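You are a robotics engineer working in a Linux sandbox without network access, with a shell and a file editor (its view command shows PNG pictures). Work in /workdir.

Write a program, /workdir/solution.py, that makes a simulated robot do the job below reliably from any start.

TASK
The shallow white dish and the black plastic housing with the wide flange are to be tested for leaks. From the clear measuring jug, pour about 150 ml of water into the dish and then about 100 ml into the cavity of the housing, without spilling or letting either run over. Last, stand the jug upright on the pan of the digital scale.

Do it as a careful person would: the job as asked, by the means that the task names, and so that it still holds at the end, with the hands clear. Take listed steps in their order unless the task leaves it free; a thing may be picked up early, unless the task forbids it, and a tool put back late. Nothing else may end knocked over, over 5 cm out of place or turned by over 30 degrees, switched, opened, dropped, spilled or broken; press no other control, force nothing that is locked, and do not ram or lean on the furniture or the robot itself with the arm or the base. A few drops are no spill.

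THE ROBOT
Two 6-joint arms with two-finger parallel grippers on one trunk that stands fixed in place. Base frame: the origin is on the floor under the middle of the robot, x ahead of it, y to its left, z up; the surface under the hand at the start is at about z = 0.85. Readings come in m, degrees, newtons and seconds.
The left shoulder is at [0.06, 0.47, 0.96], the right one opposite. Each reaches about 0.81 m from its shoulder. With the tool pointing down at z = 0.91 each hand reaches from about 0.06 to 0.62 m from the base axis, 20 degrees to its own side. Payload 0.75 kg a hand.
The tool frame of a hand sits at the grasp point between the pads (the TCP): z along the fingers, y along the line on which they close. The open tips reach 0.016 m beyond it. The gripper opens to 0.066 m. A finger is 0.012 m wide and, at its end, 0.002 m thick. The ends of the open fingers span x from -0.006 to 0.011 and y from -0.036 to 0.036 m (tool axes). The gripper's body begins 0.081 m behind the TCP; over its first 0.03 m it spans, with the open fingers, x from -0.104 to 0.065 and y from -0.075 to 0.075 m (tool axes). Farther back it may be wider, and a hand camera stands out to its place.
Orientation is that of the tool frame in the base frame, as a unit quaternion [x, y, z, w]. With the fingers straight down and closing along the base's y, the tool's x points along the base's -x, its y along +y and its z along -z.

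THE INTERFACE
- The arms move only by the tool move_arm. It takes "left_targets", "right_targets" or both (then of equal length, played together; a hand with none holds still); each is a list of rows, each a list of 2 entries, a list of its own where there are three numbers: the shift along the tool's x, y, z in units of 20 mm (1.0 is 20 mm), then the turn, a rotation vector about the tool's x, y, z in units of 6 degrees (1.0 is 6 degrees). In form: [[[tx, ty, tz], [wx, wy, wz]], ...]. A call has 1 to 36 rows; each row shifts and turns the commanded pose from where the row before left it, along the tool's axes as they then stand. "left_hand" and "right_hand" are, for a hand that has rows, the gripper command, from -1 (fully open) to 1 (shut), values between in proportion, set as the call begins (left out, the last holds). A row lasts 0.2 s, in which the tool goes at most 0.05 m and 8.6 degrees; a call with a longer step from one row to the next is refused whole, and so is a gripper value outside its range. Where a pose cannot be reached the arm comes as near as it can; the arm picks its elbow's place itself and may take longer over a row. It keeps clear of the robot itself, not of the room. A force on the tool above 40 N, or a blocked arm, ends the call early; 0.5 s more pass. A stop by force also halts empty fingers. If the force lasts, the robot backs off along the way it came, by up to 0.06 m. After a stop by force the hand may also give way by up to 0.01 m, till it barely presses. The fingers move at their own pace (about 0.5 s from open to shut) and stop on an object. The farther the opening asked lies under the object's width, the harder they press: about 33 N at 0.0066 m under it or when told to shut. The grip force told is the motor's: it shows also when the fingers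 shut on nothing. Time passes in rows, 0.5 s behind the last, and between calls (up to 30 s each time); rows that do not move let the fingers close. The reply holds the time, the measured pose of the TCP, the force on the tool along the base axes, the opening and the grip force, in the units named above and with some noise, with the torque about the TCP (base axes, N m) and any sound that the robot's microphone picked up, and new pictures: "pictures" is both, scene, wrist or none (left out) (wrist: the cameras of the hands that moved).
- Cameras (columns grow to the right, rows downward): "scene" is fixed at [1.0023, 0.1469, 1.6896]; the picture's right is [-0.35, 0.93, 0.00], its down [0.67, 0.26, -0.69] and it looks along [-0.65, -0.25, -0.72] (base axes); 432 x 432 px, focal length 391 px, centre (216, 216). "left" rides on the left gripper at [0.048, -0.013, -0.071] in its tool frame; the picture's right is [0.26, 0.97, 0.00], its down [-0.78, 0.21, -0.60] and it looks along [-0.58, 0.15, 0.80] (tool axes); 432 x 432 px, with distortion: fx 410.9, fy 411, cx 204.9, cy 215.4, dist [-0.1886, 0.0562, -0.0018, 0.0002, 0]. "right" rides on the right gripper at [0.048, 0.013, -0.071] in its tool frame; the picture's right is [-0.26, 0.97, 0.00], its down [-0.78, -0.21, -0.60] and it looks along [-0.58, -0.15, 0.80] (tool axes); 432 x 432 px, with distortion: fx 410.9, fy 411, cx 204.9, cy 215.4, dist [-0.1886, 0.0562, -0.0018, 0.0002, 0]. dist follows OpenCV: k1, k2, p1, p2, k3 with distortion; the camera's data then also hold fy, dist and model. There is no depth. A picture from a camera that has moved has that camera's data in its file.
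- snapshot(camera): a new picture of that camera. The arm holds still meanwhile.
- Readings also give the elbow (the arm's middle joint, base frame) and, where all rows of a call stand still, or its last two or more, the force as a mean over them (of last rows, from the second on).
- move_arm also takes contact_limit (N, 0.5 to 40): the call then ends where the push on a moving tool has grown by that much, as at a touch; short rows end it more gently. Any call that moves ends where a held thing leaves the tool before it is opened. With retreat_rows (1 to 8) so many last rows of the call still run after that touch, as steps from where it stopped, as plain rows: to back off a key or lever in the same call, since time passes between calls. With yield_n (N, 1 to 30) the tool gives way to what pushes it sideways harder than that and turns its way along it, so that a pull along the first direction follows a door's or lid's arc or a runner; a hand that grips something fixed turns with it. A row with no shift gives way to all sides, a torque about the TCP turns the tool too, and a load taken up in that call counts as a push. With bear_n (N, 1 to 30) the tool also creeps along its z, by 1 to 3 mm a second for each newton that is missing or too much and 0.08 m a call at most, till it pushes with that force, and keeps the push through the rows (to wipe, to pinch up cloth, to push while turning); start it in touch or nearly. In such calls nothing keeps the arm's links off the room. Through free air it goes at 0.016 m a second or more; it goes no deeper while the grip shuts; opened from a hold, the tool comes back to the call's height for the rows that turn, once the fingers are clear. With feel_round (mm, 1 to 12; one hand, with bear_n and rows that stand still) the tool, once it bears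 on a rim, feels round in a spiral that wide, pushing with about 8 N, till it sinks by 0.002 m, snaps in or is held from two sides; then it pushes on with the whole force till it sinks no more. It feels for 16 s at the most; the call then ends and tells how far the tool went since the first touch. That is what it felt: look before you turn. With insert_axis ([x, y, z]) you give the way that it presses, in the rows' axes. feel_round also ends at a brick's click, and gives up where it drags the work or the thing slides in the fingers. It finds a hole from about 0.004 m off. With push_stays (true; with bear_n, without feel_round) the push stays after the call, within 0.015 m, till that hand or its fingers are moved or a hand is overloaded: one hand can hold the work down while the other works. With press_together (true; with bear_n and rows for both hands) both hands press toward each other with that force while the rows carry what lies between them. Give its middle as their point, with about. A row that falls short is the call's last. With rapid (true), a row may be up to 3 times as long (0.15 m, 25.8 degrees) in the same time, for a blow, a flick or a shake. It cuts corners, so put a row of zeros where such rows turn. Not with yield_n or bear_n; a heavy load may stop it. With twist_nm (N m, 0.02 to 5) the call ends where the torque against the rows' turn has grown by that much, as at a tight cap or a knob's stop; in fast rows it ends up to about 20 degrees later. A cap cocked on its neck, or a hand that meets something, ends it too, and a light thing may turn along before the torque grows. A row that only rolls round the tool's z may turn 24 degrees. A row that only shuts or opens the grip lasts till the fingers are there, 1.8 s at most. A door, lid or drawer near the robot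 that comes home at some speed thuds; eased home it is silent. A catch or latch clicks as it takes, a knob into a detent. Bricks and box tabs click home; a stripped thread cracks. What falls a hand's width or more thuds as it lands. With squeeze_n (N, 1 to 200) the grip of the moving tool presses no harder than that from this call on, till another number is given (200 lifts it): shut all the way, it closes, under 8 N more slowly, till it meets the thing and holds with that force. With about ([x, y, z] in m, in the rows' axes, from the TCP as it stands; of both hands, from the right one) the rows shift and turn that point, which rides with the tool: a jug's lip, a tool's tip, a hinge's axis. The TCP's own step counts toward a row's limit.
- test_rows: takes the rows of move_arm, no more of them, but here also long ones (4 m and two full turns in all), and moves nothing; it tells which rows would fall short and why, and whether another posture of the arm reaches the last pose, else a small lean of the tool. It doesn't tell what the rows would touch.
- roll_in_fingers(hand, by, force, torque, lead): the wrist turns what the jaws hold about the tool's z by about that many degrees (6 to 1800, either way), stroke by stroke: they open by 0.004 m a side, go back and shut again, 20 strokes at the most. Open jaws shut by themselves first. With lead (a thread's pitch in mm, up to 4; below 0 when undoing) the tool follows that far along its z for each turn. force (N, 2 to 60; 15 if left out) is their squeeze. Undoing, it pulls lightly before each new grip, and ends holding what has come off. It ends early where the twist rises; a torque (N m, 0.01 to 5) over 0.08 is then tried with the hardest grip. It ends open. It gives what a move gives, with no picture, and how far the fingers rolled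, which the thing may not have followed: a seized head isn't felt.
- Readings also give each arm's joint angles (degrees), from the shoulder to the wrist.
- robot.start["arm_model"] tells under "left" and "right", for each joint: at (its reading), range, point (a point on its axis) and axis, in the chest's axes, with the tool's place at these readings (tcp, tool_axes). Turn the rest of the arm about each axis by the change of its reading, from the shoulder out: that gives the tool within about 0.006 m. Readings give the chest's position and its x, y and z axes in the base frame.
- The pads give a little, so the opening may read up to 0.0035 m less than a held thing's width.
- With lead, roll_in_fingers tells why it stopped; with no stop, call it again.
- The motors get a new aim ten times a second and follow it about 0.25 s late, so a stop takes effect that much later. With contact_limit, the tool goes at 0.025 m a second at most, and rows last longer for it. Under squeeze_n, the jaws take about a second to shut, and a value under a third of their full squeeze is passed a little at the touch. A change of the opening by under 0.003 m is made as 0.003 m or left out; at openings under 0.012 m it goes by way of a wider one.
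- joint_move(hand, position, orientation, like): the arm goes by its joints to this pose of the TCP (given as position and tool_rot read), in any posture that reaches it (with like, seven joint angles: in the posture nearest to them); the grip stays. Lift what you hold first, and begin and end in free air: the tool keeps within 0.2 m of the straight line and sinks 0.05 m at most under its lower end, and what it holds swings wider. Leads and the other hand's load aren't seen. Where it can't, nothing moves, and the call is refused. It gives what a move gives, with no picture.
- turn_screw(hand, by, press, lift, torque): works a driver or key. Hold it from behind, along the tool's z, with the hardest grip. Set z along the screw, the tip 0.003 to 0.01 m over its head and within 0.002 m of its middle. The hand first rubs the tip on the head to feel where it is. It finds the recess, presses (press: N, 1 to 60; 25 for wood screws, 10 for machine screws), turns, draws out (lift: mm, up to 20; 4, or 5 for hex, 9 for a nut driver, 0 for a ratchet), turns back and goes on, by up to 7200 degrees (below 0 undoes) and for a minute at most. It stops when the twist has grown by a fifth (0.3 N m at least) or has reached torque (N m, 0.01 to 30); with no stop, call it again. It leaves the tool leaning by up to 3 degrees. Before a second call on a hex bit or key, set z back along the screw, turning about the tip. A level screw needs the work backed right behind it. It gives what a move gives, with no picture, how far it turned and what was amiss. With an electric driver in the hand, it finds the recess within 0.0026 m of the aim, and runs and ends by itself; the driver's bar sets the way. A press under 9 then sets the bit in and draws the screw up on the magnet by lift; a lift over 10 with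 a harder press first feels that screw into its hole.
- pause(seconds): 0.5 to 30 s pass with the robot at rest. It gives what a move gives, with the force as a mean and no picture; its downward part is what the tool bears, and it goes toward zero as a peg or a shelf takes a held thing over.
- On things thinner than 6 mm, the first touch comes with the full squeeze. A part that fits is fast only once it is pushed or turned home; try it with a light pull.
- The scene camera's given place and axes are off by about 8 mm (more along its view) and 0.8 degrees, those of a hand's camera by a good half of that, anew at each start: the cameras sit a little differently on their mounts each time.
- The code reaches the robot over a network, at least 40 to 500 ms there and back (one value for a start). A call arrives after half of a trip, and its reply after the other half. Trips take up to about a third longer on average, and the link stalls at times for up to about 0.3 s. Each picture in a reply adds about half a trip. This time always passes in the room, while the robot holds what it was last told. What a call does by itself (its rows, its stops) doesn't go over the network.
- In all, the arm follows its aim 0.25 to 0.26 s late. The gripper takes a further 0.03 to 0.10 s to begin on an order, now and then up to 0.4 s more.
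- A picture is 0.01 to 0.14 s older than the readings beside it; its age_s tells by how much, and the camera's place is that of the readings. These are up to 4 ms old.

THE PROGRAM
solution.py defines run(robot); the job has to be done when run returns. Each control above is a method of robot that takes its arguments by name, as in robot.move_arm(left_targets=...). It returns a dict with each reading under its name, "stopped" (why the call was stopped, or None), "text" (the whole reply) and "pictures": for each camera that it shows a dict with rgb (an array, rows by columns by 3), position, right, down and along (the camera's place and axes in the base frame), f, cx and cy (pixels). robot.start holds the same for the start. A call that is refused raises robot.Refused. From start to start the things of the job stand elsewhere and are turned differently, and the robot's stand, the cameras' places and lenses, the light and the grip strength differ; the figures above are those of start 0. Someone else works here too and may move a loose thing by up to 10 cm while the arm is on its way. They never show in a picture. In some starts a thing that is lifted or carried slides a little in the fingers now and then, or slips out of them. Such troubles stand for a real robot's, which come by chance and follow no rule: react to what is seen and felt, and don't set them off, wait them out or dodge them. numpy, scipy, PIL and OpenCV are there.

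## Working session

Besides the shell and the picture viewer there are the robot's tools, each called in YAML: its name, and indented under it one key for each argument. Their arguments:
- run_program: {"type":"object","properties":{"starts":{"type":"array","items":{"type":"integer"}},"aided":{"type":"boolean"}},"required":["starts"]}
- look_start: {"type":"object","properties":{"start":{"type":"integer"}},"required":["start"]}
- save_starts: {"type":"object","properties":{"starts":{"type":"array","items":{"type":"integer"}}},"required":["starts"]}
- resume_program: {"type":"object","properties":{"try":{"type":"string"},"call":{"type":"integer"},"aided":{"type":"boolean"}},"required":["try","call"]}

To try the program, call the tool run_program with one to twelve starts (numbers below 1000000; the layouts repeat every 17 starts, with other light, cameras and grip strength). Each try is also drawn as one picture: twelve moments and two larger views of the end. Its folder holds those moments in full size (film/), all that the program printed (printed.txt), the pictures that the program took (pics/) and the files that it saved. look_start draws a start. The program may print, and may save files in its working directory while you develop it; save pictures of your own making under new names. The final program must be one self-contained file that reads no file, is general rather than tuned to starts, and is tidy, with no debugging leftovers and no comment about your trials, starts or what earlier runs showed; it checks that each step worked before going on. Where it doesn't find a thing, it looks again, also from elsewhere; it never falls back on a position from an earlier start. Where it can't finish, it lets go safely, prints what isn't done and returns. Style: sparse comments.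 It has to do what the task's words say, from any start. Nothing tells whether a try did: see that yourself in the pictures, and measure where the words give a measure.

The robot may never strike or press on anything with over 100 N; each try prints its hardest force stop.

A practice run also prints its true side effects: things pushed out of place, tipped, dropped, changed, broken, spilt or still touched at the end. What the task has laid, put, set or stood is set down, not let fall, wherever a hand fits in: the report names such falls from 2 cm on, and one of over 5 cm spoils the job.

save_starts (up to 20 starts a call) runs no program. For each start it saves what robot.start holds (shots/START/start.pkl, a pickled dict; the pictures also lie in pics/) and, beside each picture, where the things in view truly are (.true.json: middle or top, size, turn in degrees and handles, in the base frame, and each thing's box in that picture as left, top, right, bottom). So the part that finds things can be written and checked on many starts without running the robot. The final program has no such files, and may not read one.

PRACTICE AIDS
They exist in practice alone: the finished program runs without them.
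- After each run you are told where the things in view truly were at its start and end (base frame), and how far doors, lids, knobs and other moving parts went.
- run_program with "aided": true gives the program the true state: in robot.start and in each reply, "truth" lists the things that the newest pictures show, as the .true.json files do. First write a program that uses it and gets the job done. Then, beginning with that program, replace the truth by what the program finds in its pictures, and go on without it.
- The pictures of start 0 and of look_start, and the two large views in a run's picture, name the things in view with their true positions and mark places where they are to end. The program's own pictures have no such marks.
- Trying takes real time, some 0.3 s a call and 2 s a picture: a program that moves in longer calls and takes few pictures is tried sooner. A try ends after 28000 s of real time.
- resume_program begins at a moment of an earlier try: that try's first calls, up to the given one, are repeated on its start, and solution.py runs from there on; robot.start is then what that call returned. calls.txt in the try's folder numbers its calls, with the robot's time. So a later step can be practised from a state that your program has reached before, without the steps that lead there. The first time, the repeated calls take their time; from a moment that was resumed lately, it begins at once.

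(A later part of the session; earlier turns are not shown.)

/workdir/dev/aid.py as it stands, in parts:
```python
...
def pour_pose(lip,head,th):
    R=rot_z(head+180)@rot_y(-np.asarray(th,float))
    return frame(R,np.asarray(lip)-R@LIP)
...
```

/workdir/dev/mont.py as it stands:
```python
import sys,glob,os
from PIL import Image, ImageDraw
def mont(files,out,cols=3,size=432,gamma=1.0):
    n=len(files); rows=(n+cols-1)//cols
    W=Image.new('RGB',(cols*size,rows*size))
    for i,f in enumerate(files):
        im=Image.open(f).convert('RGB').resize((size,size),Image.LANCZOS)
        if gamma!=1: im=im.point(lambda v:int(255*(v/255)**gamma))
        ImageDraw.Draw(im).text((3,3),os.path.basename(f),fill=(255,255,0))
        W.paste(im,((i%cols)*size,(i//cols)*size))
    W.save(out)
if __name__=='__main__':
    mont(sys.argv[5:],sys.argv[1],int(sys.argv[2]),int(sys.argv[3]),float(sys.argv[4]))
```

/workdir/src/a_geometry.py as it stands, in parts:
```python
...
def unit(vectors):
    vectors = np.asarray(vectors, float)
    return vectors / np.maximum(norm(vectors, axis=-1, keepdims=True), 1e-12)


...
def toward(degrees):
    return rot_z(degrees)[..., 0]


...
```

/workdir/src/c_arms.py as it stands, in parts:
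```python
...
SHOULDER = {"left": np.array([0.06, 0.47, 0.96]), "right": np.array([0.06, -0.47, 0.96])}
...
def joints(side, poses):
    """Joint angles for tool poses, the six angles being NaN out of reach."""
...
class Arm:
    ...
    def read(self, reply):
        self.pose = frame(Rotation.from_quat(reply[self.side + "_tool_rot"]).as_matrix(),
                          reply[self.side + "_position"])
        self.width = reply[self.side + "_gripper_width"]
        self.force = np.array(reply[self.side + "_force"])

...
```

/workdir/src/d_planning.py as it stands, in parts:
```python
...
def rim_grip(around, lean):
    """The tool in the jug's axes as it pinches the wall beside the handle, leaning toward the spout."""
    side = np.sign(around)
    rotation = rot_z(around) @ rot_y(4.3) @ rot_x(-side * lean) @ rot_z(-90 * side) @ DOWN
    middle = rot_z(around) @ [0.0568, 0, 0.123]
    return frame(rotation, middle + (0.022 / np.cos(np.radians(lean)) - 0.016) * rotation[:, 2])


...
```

```bash
cd /workdir; for d in runs/00[789]*; do echo $d; cut -c1-170 $d/printed.txt; done
```

```text
runs/007_start13
plan 1.1253992049455217 290
view [ 30.    55.     0.33 -20.  ] 0.489182423514737
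lifted c [0.33, -0.346, 0.968] yaw -100.0 tilt 4 h [-0.014 -0.078  0.012] | nom [ 0.327 -0.342  0.978] yaw -100 tilt 2.0 w 0.0025
carry 0.17255196497439443
view [190.    25.     0.36 -20.  ] 0.54
hover c [0.479, 0.033, 0.969] yaw 108.0 tilt 47 h [-0.016  0.047  0.064] | nom [0.483 0.028 0.981] yaw 109 tilt 49.1 w 0.0025
lip off [0.0098 0.0003 0.016 ] 3
th 58 c [0.49, 0.031, 0.986] yaw 108.0 tilt 58 h [-0.011  0.035  0.072] | nom [0.497 0.024 0.999] yaw 110 tilt 60.4 w 0.0025
th 62 c [0.49, 0.03, 0.984] yaw 108.0 tilt 62 h [-0.009  0.03   0.075] | nom [0.498 0.023 0.997] yaw 110 tilt 64.4 w 0.0025
th 66 c [0.491, 0.028, 0.982] yaw 108.0 tilt 66 h [-0.008  0.025  0.076] | nom [0.5   0.02  0.995] yaw 110 tilt 68.1 w 0.0025
th 70 c [0.491, 0.025, 0.979] yaw 107.0 tilt 70 h [-0.006  0.02   0.078] | nom [0.501 0.016 0.992] yaw 110 tilt 72.5 w 0.0025
end c [0.491, 0.025, 0.978] yaw 107.0 tilt 70 h [-0.006  0.019  0.078] | nom [0.501 0.016 0.991] yaw 110 tilt 72.6 w 0.0025
back c [0.491, 0.033, 0.989] yaw 108.0 tilt 48 h [-0.015  0.046  0.065] | nom [0.496 0.028 1.001] yaw 109 tilt 50.0 w 0.0025
plan 1.1922734960714962 200
place 0.9965175453559834
carry 0.6724933783213298
down c [0.095, 0.004, 0.909] yaw 170.0 tilt 1 h [-0.08   0.014  0.005] | nom [0.091 0.004 0.917] yaw 170 tilt 0.3 w 0.0025
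free c [0.096, 0.003, 0.905] yaw 170.0 tilt 0 h [-0.079  0.015  0.008] | nom [0.089 0.002 0.979] yaw 170 tilt 2.2 w 0.0498
view [350.    65.     0.33  20.  ] -0.3633333333333334
lifted c [0.088, -0.001, 0.957] yaw 167.0 tilt 3 h [-0.078  0.019  0.011] | nom [0.096 0.004 0.959] yaw 170 tilt 1.2 w 0.0025
carry 0.7493178049723308
view [280.    25.     0.36 -45.  ] 0.04892233086504283
hover c [0.433, 0.294, 1.038] yaw 16.0 tilt 47 h [0.048 0.014 0.064] | nom [0.437 0.294 1.046] yaw 19 tilt 48.8 w 0.0025
lip off [ 0.0071 -0.0037  0.0108] 3
th 66 c [0.428, 0.29, 1.041] yaw 14.0 tilt 64 h [0.027 0.006 0.075] | nom [0.431 0.288 1.052] yaw 19 tilt 67.7 w 0.0025
th 70 c [0.424, 0.291, 1.041] yaw 13.0 tilt 68 h [0.023 0.004 0.078] | nom [0.428 0.287 1.053] yaw 20 tilt 71.9 w 0.0025
th 74 c [0.42, 0.291, 1.044] yaw 14.0 tilt 72 h [0.017 0.003 0.079] | nom [0.423 0.286 1.057] yaw 22 tilt 75.7 w 0.0025
th 77 c [0.416, 0.292, 1.047] yaw 12.0 tilt 75 h [0.013 0.002 0.079] | nom [0.419 0.285 1.061] yaw 25 tilt 79.1 w 0.0025
end c [0.416, 0.292, 1.046] yaw 12.0 tilt 75 h [0.013 0.002 0.08 ] | nom [0.418 0.286 1.06 ] yaw 24 tilt 79.1 w 0.0025
back c [0.437, 0.292, 1.056] yaw 17.0 tilt 47 h [0.047 0.014 0.064] | nom [0.44  0.293 1.063] yaw 20 tilt 49.5 w 0.0023
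place 0.9479229145980366
carry 0.7409294446309408
down c [0.336, -0.008, 0.942] yaw 37.0 tilt 3 h [0.064 0.049 0.004] | nom [ 0.342 -0.002  0.941] yaw 40 tilt 0.8 w 0.0025
free c [0.335, -0.011, 0.94] yaw 36.0 tilt 0 h [0.065 0.048 0.008] | nom [ 0.34  -0.001  1.013] yaw 40 tilt 0.5 w 0.0504
view [90.   55.    0.35 20.  ] 0.55
runs/007_start5
plan 1.1873680869738261 120
view [150.    55.     0.33   0.  ] 0.6058490901814035
lifted c [0.358, -0.318, 0.971] yaw -77.0 tilt 2 h [ 0.019 -0.078  0.005] | nom [ 0.362 -0.323  0.972] yaw -81 tilt 1.6 w 0.0027
carry 0.8967794967614092
view [150.    25.     0.42   0.  ] -0.5866666666666667
hover c [0.606, -0.237, 0.965] yaw -53.0 tilt 46 h [ 0.032 -0.041  0.061] | nom [ 0.61  -0.229  0.98 ] yaw -59 tilt 48.6 w 0.0027
lip off [0.0202 0.0157 0.0181] 4
th 58 c [0.626, -0.218, 0.978] yaw -50.0 tilt 57 h [ 0.026 -0.029  0.07 ] | nom [ 0.629 -0.207  0.992] yaw -57 tilt 60.5 w 0.0027
th 62 c [0.626, -0.215, 0.978] yaw -49.0 tilt 61 h [ 0.024 -0.025  0.073] | nom [ 0.628 -0.203  0.993] yaw -58 tilt 64.5 w 0.0027
th 66 c [0.624, -0.215, 0.974] yaw -47.0 tilt 65 h [ 0.021 -0.019  0.075] | nom [ 0.626 -0.202  0.987] yaw -57 tilt 68.8 w 0.0027
th 70 c [0.624, -0.211, 0.976] yaw -47.0 tilt 69 h [ 0.018 -0.016  0.077] | nom [ 0.625 -0.198  0.989] yaw -58 tilt 72.5 w 0.0027
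end c [0.624, -0.211, 0.975] yaw -46.0 tilt 69 h [ 0.017 -0.016  0.077] | nom [ 0.624 -0.197  0.989] yaw -58 tilt 72.6 w 0.0025
back c [0.629, -0.217, 0.96] yaw -50.0 tilt 47 h [ 0.033 -0.039  0.063] | nom [ 0.632 -0.209  0.975] yaw -56 tilt 50.1 w 0.0025
plan 1.1922734883570445 190
place 0.9951433538162386
carry 0.5591306808196772
down c [0.122, -0.001, 0.907] yaw -6.0 tilt 6 h [ 0.081 -0.008  0.   ] | nom [0.135 0.003 0.921] yaw -10 tilt 1.4 w 0.0025
free c [0.116, -0.005, 0.905] yaw -6.0 tilt 0 h [ 0.08  -0.008  0.008] | nom [ 0.134 -0.001  0.973] yaw -10 tilt 1.9 w 0.0502
view [120.    55.     0.33   0.  ] 0.6366666666666667
lifted c [0.123, 0.0, 0.947] yaw -3.0 tilt 6 h [ 0.079 -0.006  0.013] | nom [ 0.115 -0.006  0.954] yaw -6 tilt 1.9 w 0.0034
carry 0.8126179377237956
view [270.    25.     0.42 -45.  ] 0.02166666666666678
hover c [0.491, 0.32, 1.045] yaw 7.0 tilt 50 h [0.045 0.005 0.066] | nom [0.49  0.318 1.04 ] yaw 10 tilt 47.5 w 0.0034
lip off [ 0.0003 -0.0053  0.0096] 0
th 66 c [0.483, 0.304, 1.056] yaw 5.0 tilt 67 h [0.024 0.002 0.077] | nom [0.482 0.313 1.047] yaw 9 tilt 64.2 w 0.0034
th 70 c [0.479, 0.299, 1.058] yaw 6.0 tilt 72 h [0.018 0.001 0.079] | nom [0.479 0.311 1.047] yaw 10 tilt 68.4 w 0.0034
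th 74 c [0.475, 0.295, 1.059] yaw 5.0 tilt 76 h [0.013 0.    0.08 ] | nom [0.476 0.309 1.047] yaw 9 tilt 72.5 w 0.0034
th 77 c [0.47, 0.292, 1.061] yaw 5.0 tilt 79 h [0.009 0.001 0.08 ] | nom [0.472 0.309 1.049] yaw 10 tilt 75.4 w 0.0032
end c [0.47, 0.292, 1.06] yaw 5.0 tilt 79 h [0.009 0.001 0.081] | nom [0.472 0.309 1.049] yaw 10 tilt 75.5 w 0.0032
back c [0.488, 0.316, 1.067] yaw 9.0 tilt 52 h [0.043 0.006 0.068] | nom [0.487 0.314 1.061] yaw 11 tilt 49.5 w 0.0032
place 0.8599127345305713
carry 0.823883756173761
down c [0.332, -0.02, 0.94] yaw 61.0 tilt 0 h [0.038 0.07  0.008] | nom [ 0.336 -0.018  0.944] yaw 60 tilt 0.3 w 0.0034
free c [0.332, -0.02, 0.94] yaw 61.0 tilt 0 h [0.038 0.07  0.008] | nom [ 0.333 -0.016  1.022] yaw 60 tilt 0.1 w 0.0498
view [90.   55.    0.35 20.  ] 0.55
runs/007_start9
plan 0.6090726441439188 130
view [240.    55.     0.33   0.  ] 0.6558490901814036
lifted c [0.39, -0.295, 0.964] yaw 5.0 tilt 2 h [0.08  0.007 0.004] | nom [ 0.388 -0.291  0.968] yaw 6 tilt 2.5 w 0.0027
carry 0.28210019231106476
view [160.    25.     0.42 -20.  ] -0.6866666666666668
hover c [0.656, -0.17, 0.991] yaw -52.0 tilt 53 h [ 0.026 -0.034  0.069] | nom [ 0.652 -0.174  0.979] yaw -48 tilt 48.6 w 0.0027
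lip off [-0.0058 -0.0066  0.0056] -3
Traceback (most recent call last):
  File "solution.py", line 447, in run
    pour(R,dish,0.872,0.2,head,short,[58,62,66,70])
    ~~~~^^^^^^^^^^^^^^^^^^^^^^^^^^^^^^^^^^^^^^^^^^^
  File "solution.py", line 432, in pour
    a.line(shifted(PP(th+dth),off)@G,0.01,2.0); rep(a,'th %d'%th,snap(robot,o.side,'th%d'%th,arms))
    ~~~~~~^^^^^^^^^^^^^^^^^^^^^^^^^^^^^^^^^^^^
  File "solution.py", line 193, in line
    self.follow(eased(self.aim, goal, speed, turning), **options)
    ~~~~~~~~~~~^^^^^^^^^^^^^^^^^^^^^^^^^^^^^^^^^^^^^^^^^^^^^^^^^^
  File "solution.py", line 190, in follow
    raise Blocked(f"the {self.side} arm was stopped ({reply['stopped'] or 'out of reach'})")
<run_path>.Blocked: the right arm was stopped (stopped in row 4 (right hand): the force on the tool passed its limit at 40 N (the readings are from after the stop); the c
```

```bash
cd /workdir; python3 dev/mont.py /tmp/m.png 4 400 0.7 $(ls runs/007_start13/pics/*.png | grep -v 000_)
```

```text
(no output)
```

View /tmp/m.png

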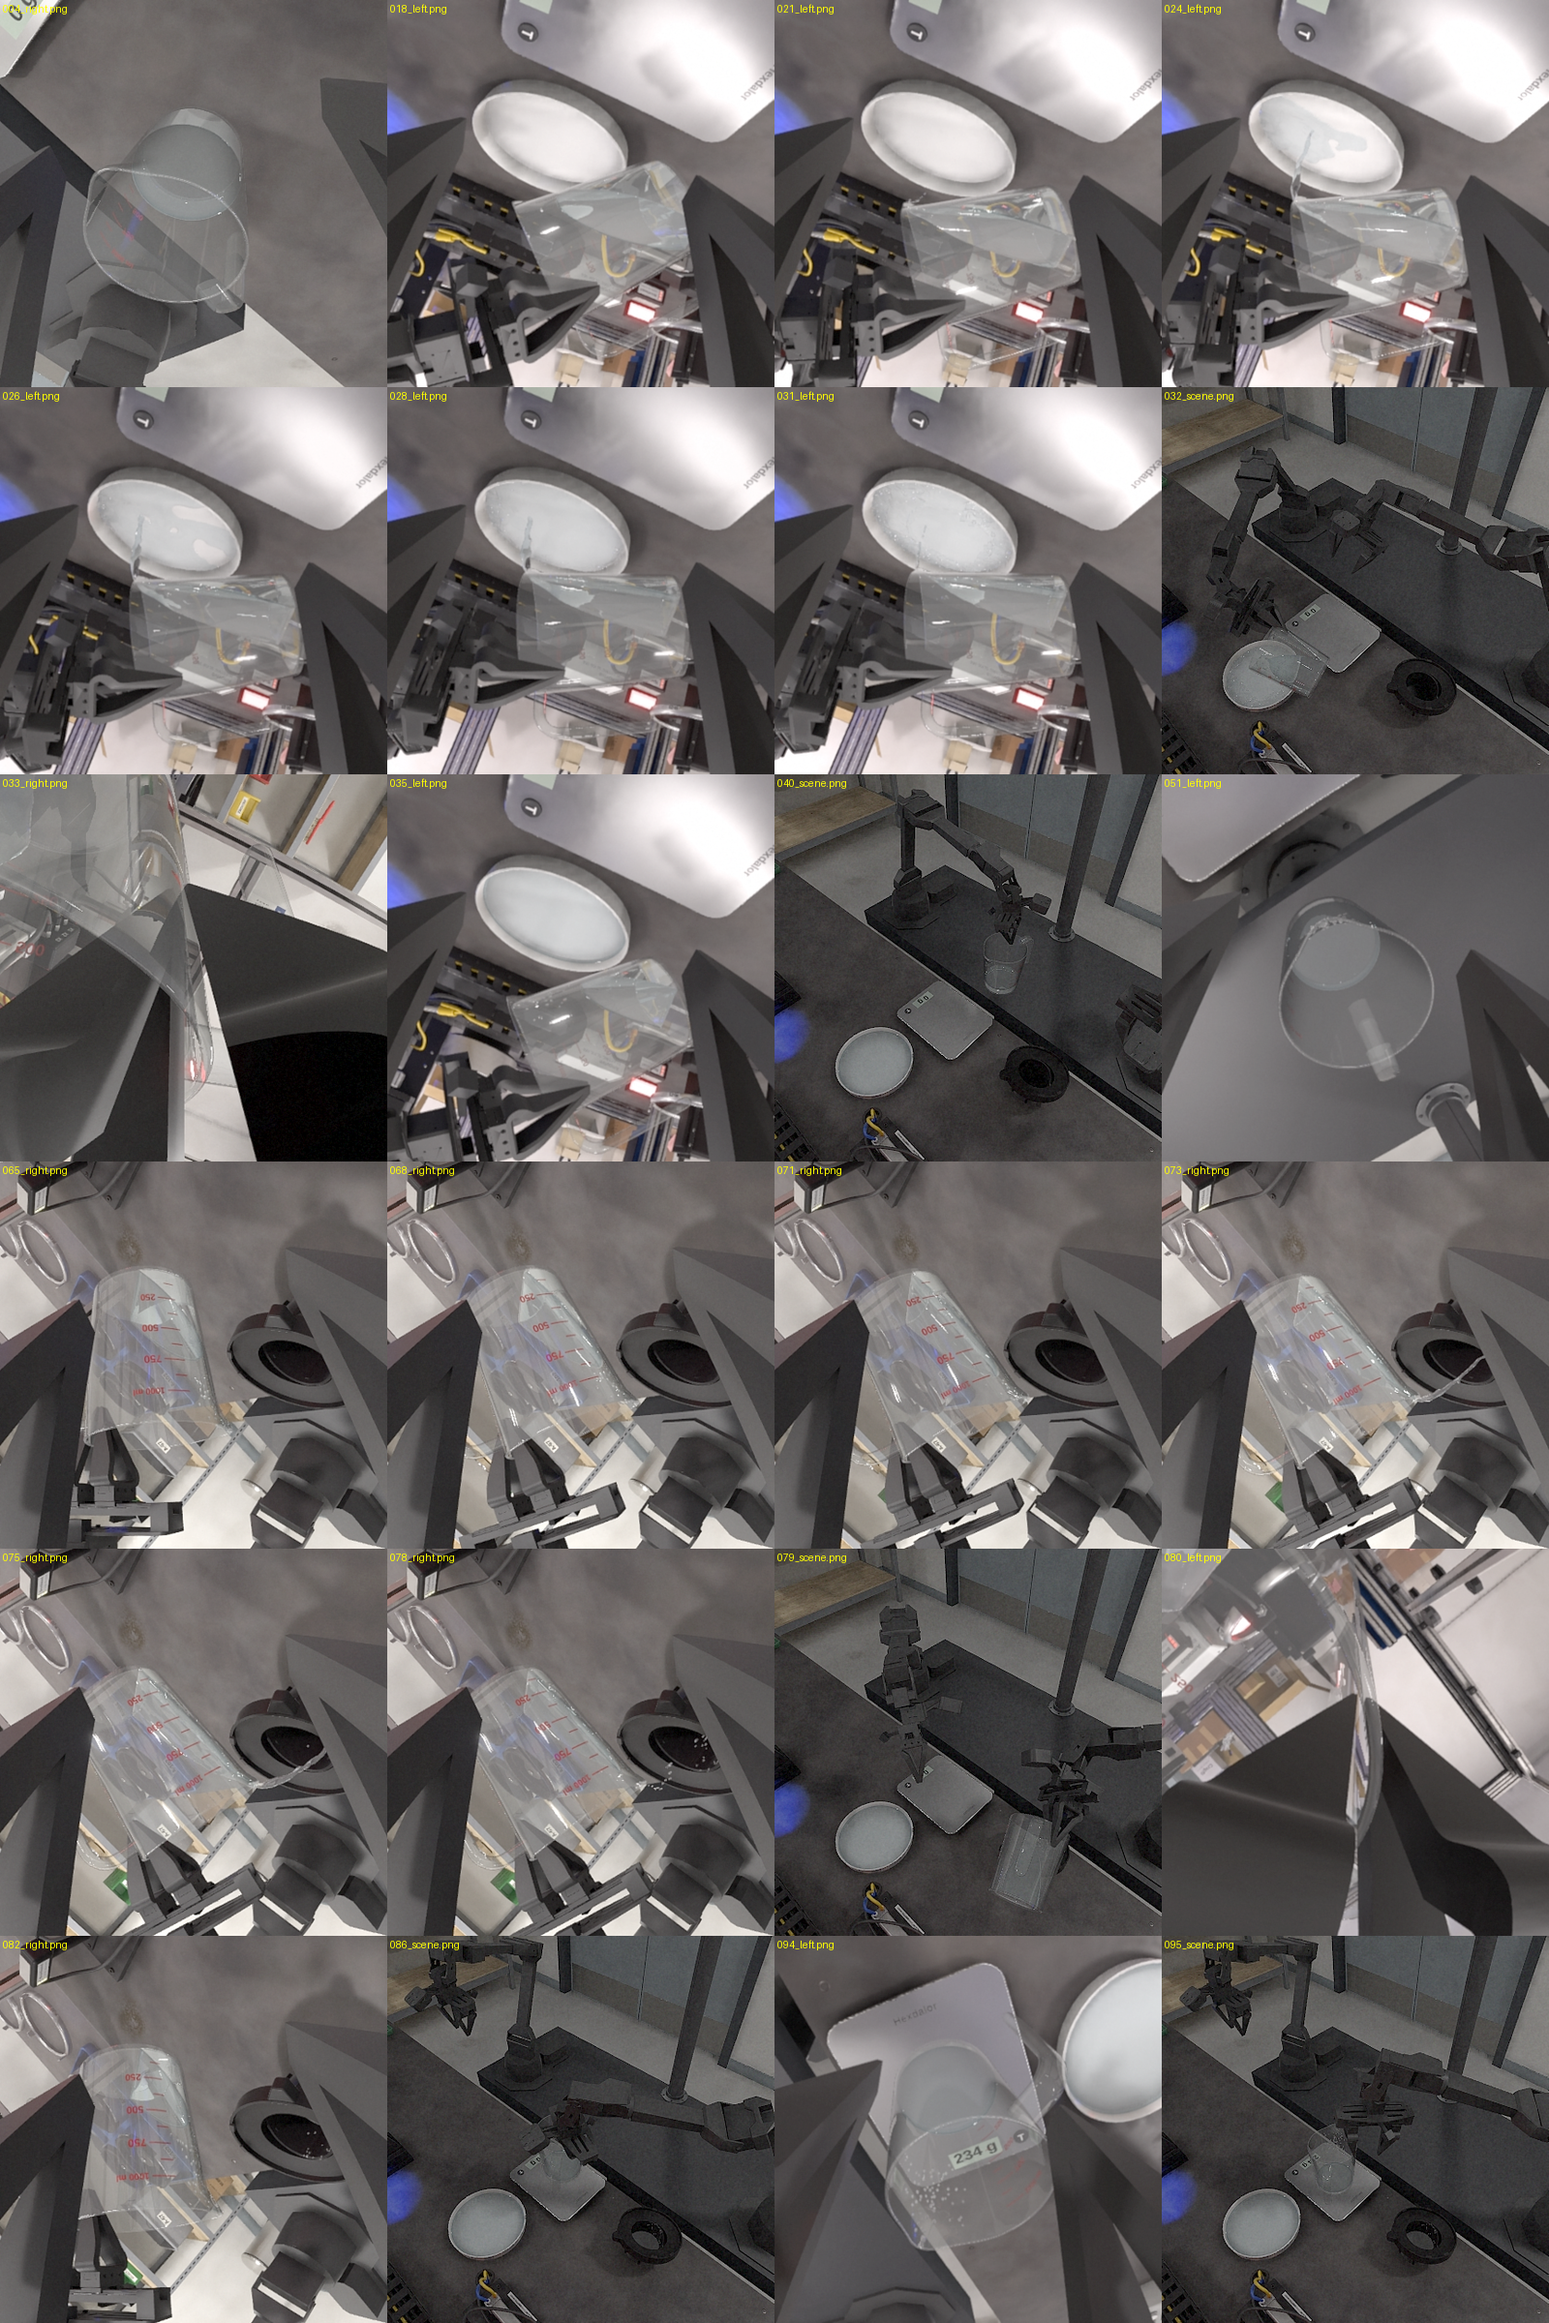

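```bash
cd /workdir; python3 dev/mont.py /tmp/m.png 4 400 0.7 runs/007_start9/film/{09,10,11}*.png runs/007_start9/pics/0{04,1}*.png runs/007_start5/pics/0{04,18,24,31,49,5,63,76,9}*_{left,right}.png 2>&1 | tail -1; ls runs/007_start5/pics | grep png | tr '\n' ' '; cat > /tmp/q.py <<'E'
for f in ('src/a_geometry.py','src/c_arms.py','src/d_planning.py','dev/aid.py'): exec(open('/workdir/'+f).read())
c=np.array([0.596,-0.081]); short=0.015*unit(np.r_[SHOULDER['right'][:2]-c,0])
for th in (50,55):
  t=np.radians(th); dep=(0.144*np.cos(t)-0.02*np.sin(t))
  for l in (0,15):
    print(th,l,joints('right',pour_pose(np.r_[c,0.894+dep]+short,130,th)@rim_grip(-34,l)))
for run in ('007_start5','007_start13'):
  for e in pickle.load(open(f'/workdir/runs/{run}/log.pkl','rb')):
    if e['tag'] in('hover','end') and e['cam']!='scene': print(run,e['tag'],[joints(h,T).round(0) for h,T in e['poses'].items()])
E
python3 /tmp/q.py
```

```text
FileNotFoundError: [Errno 2] No such file or directory: 'runs/007_start5/pics/004*_left.png'
000_left.png 000_right.png 000_scene.png 003_right.png 015_left.png 019_left.png 021_left.png 024_left.png 026_left.png 028_left.png 030_scene.png 031_right.png 033_left.png 038_scene.png 048_left.png 060_right.png 064_right.png 067_right.png 069_right.png 071_right.png 074_right.png 075_scene.png 076_left.png 078_right.png 082_scene.png 091_left.png 092_scene.png 50 0 [40.28   nan   nan   nan   nan   nan]
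50 15 [ 41.5834  50.249   30.2315 -53.7828  82.0561  28.2654]
55 0 [41.9974     nan     nan     nan     nan     nan]
55 15 [ 43.1848  49.4372  35.0608 -59.5065  80.743   31.9991]
007_start5 hover [array([ 41.,  37.,  55., -55.,  84.,  43.]), array([-68.,  31.,  44.,  17.,  81., -22.])]
007_start5 end [array([ 48.,  52.,  42., -78.,  92.,  42.]), array([-68.,  31.,  44.,  17.,  81., -22.])]
007_start5 end [array([ 48.,  52.,  42., -78.,  92.,  42.]), array([-68.,  31.,  44.,  17.,  81., -22.])]
007_start5 hover [array([ 50.,  28.,  44.,   2.,  65., -85.]), array([-27.,  -9., 105.,  30.,  50.,   8.])]
007_start5 end [array([ 50.,  28.,  44.,   2.,  65., -85.]), array([-41., -18., 130.,  85.,  46., -48.])]
007_start5 end [array([ 50.,  28.,  44.,   2.,  65., -85.]), array([-41., -18., 130.,  85.,  46., -48.])]
007_start13 hover [array([ 38.,  33.,  63.,  52.,  58., -28.]), array([-80.,  31.,  51.,  29.,  85., -88.])]
007_start13 end [array([ 30.,  35.,  73.,  86.,  63., -53.]), array([-80.,  31.,  51.,  29.,  85., -88.])]
007_start13 end [array([ 30.,  35.,  73.,  86.,  63., -53.]), array([-80.,  31.,  51.,  29.,  85., -88.])]
007_start13 hover [array([ 50.,  32.,  41.,   9.,  64., -95.]), array([-41., -13., 108.,  42.,  64., -16.])]
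007_start13 end [array([ 50.,  32.,  41.,   9.,  64., -95.]), array([-61., -15., 128.,  81.,  74., -55.])]
007_start13 end [array([ 50.,  32.,  41.,   9.,  64., -95.]), array([-61., -15., 128.,  81.,  74., -55.])]
```

```bash
cd /workdir; p=runs/007_start5/pics; python3 dev/mont.py /tmp/m.png 4 380 0.7 runs/007_start9/film/11*.png runs/007_start9/pics/0{04_right,1*}.png $p/{003_right,015_left,024_left,028_left,048_left,060_right,069_right,074_right,091_left}.png 2>&1 | tail -1; ls runs/007_start9/pics
```

```text
000_left.json
000_left.png
000_right.json
000_right.png
000_scene.json
000_scene.png
004_right.json
004_right.png
016_left.json
016_left.png
```

View /tmp/m.png

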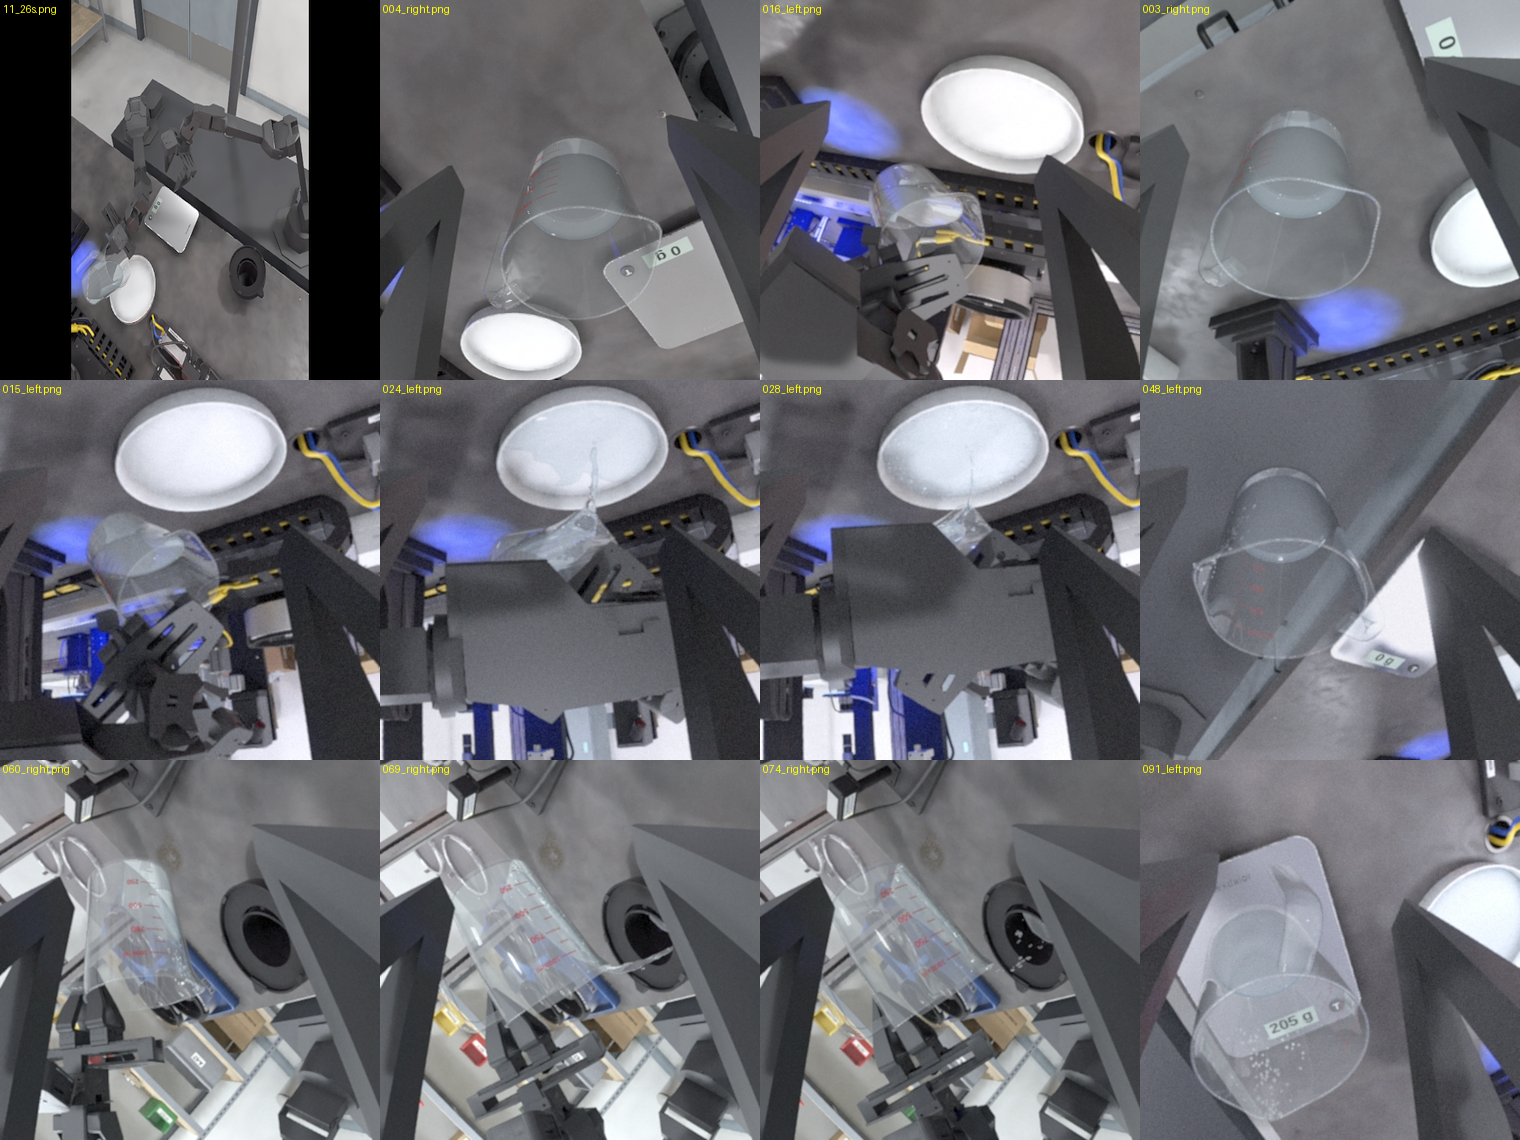

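```bash
cd /workdir; cat > /tmp/q.py <<'E'
for f in ('src/a_geometry.py','src/c_arms.py','src/d_planning.py','dev/aid.py'): exec(open('/workdir/'+f).read())
th=np.arange(50,73,2.); t=np.radians(th); dep=(0.144*np.cos(t)-0.02*np.sin(t))
for phi in (-34,-45,-55):
  for l in (0,15,25,35):
    out=[]
    for head in (100,110,120,130,140,150,160):
        best=0
        for D in np.arange(0.5,0.8,0.005):
            c=SHOULDER['right'][:2]+[D,0]
            q=joints('right',pour_pose(np.r_[c,0.902]-0.015*toward(head)+np.outer(dep,[0,0,1]),head,th)@rim_grip(phi,l))
            if np.nan_to_num(q[:,2]).min()>45: best=D
        out.append('%d:%.3f'%(head,best))
    print(phi,l,*out)
E
python3 /tmp/q.py
```

```text
-34 0 100:0.575 110:0.580 120:0.580 130:0.580 140:0.580 150:0.580 160:0.575
-34 15 100:0.630 110:0.630 120:0.635 130:0.630 140:0.625 150:0.620 160:0.610
-34 25 100:0.660 110:0.665 120:0.665 130:0.660 140:0.650 150:0.640 160:0.625
-34 35 100:0.690 110:0.690 120:0.690 130:0.680 140:0.670 150:0.650 160:0.630
-45 0 100:0.590 110:0.595 120:0.595 130:0.595 140:0.595 150:0.590 160:0.585
-45 15 100:0.635 110:0.645 120:0.645 130:0.645 140:0.640 150:0.635 160:0.625
-45 25 100:0.665 110:0.675 120:0.675 130:0.675 140:0.665 150:0.655 160:0.640
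-45 35 100:0.695 110:0.700 120:0.700 130:0.695 140:0.685 150:0.670 160:0.650
-55 0 100:0.600 110:0.605 120:0.610 130:0.610 140:0.610 150:0.605 160:0.595
-55 15 100:0.645 110:0.650 120:0.655 130:0.660 140:0.655 150:0.650 160:0.640
-55 25 100:0.670 110:0.680 120:0.685 130:0.685 140:0.680 150:0.670 160:0.655
-55 35 100:0.690 110:0.700 120:0.705 130:0.700 140:0.695 150:0.685 160:0.670
```

```bash
cd /workdir; python3 - <<'E'
import cv2,numpy as np
F=[('007_start13/pics/004_right',(60,100)),('007_start13/pics/051_left',(100,110)),('007_start5/pics/003_right',(55,105)),('007_start5/pics/048_left',(40,85))]
ims=[]
for f,(x,y) in F:
    im=cv2.imread(f'runs/{f}.png')[y:y+250,x:x+250].astype(np.float32); lo,hi=np.percentile(im,[2,97])
    ims.append(cv2.resize(np.clip((im-lo)/(hi-lo)*230+10,0,255).astype(np.uint8),None,fx=3,fy=3,interpolation=cv2.INTER_CUBIC))
cv2.imwrite('/tmp/a.png',np.vstack([np.hstack(ims[:2]),np.hstack(ims[2:])]))
E
```

```text
(no output)
```

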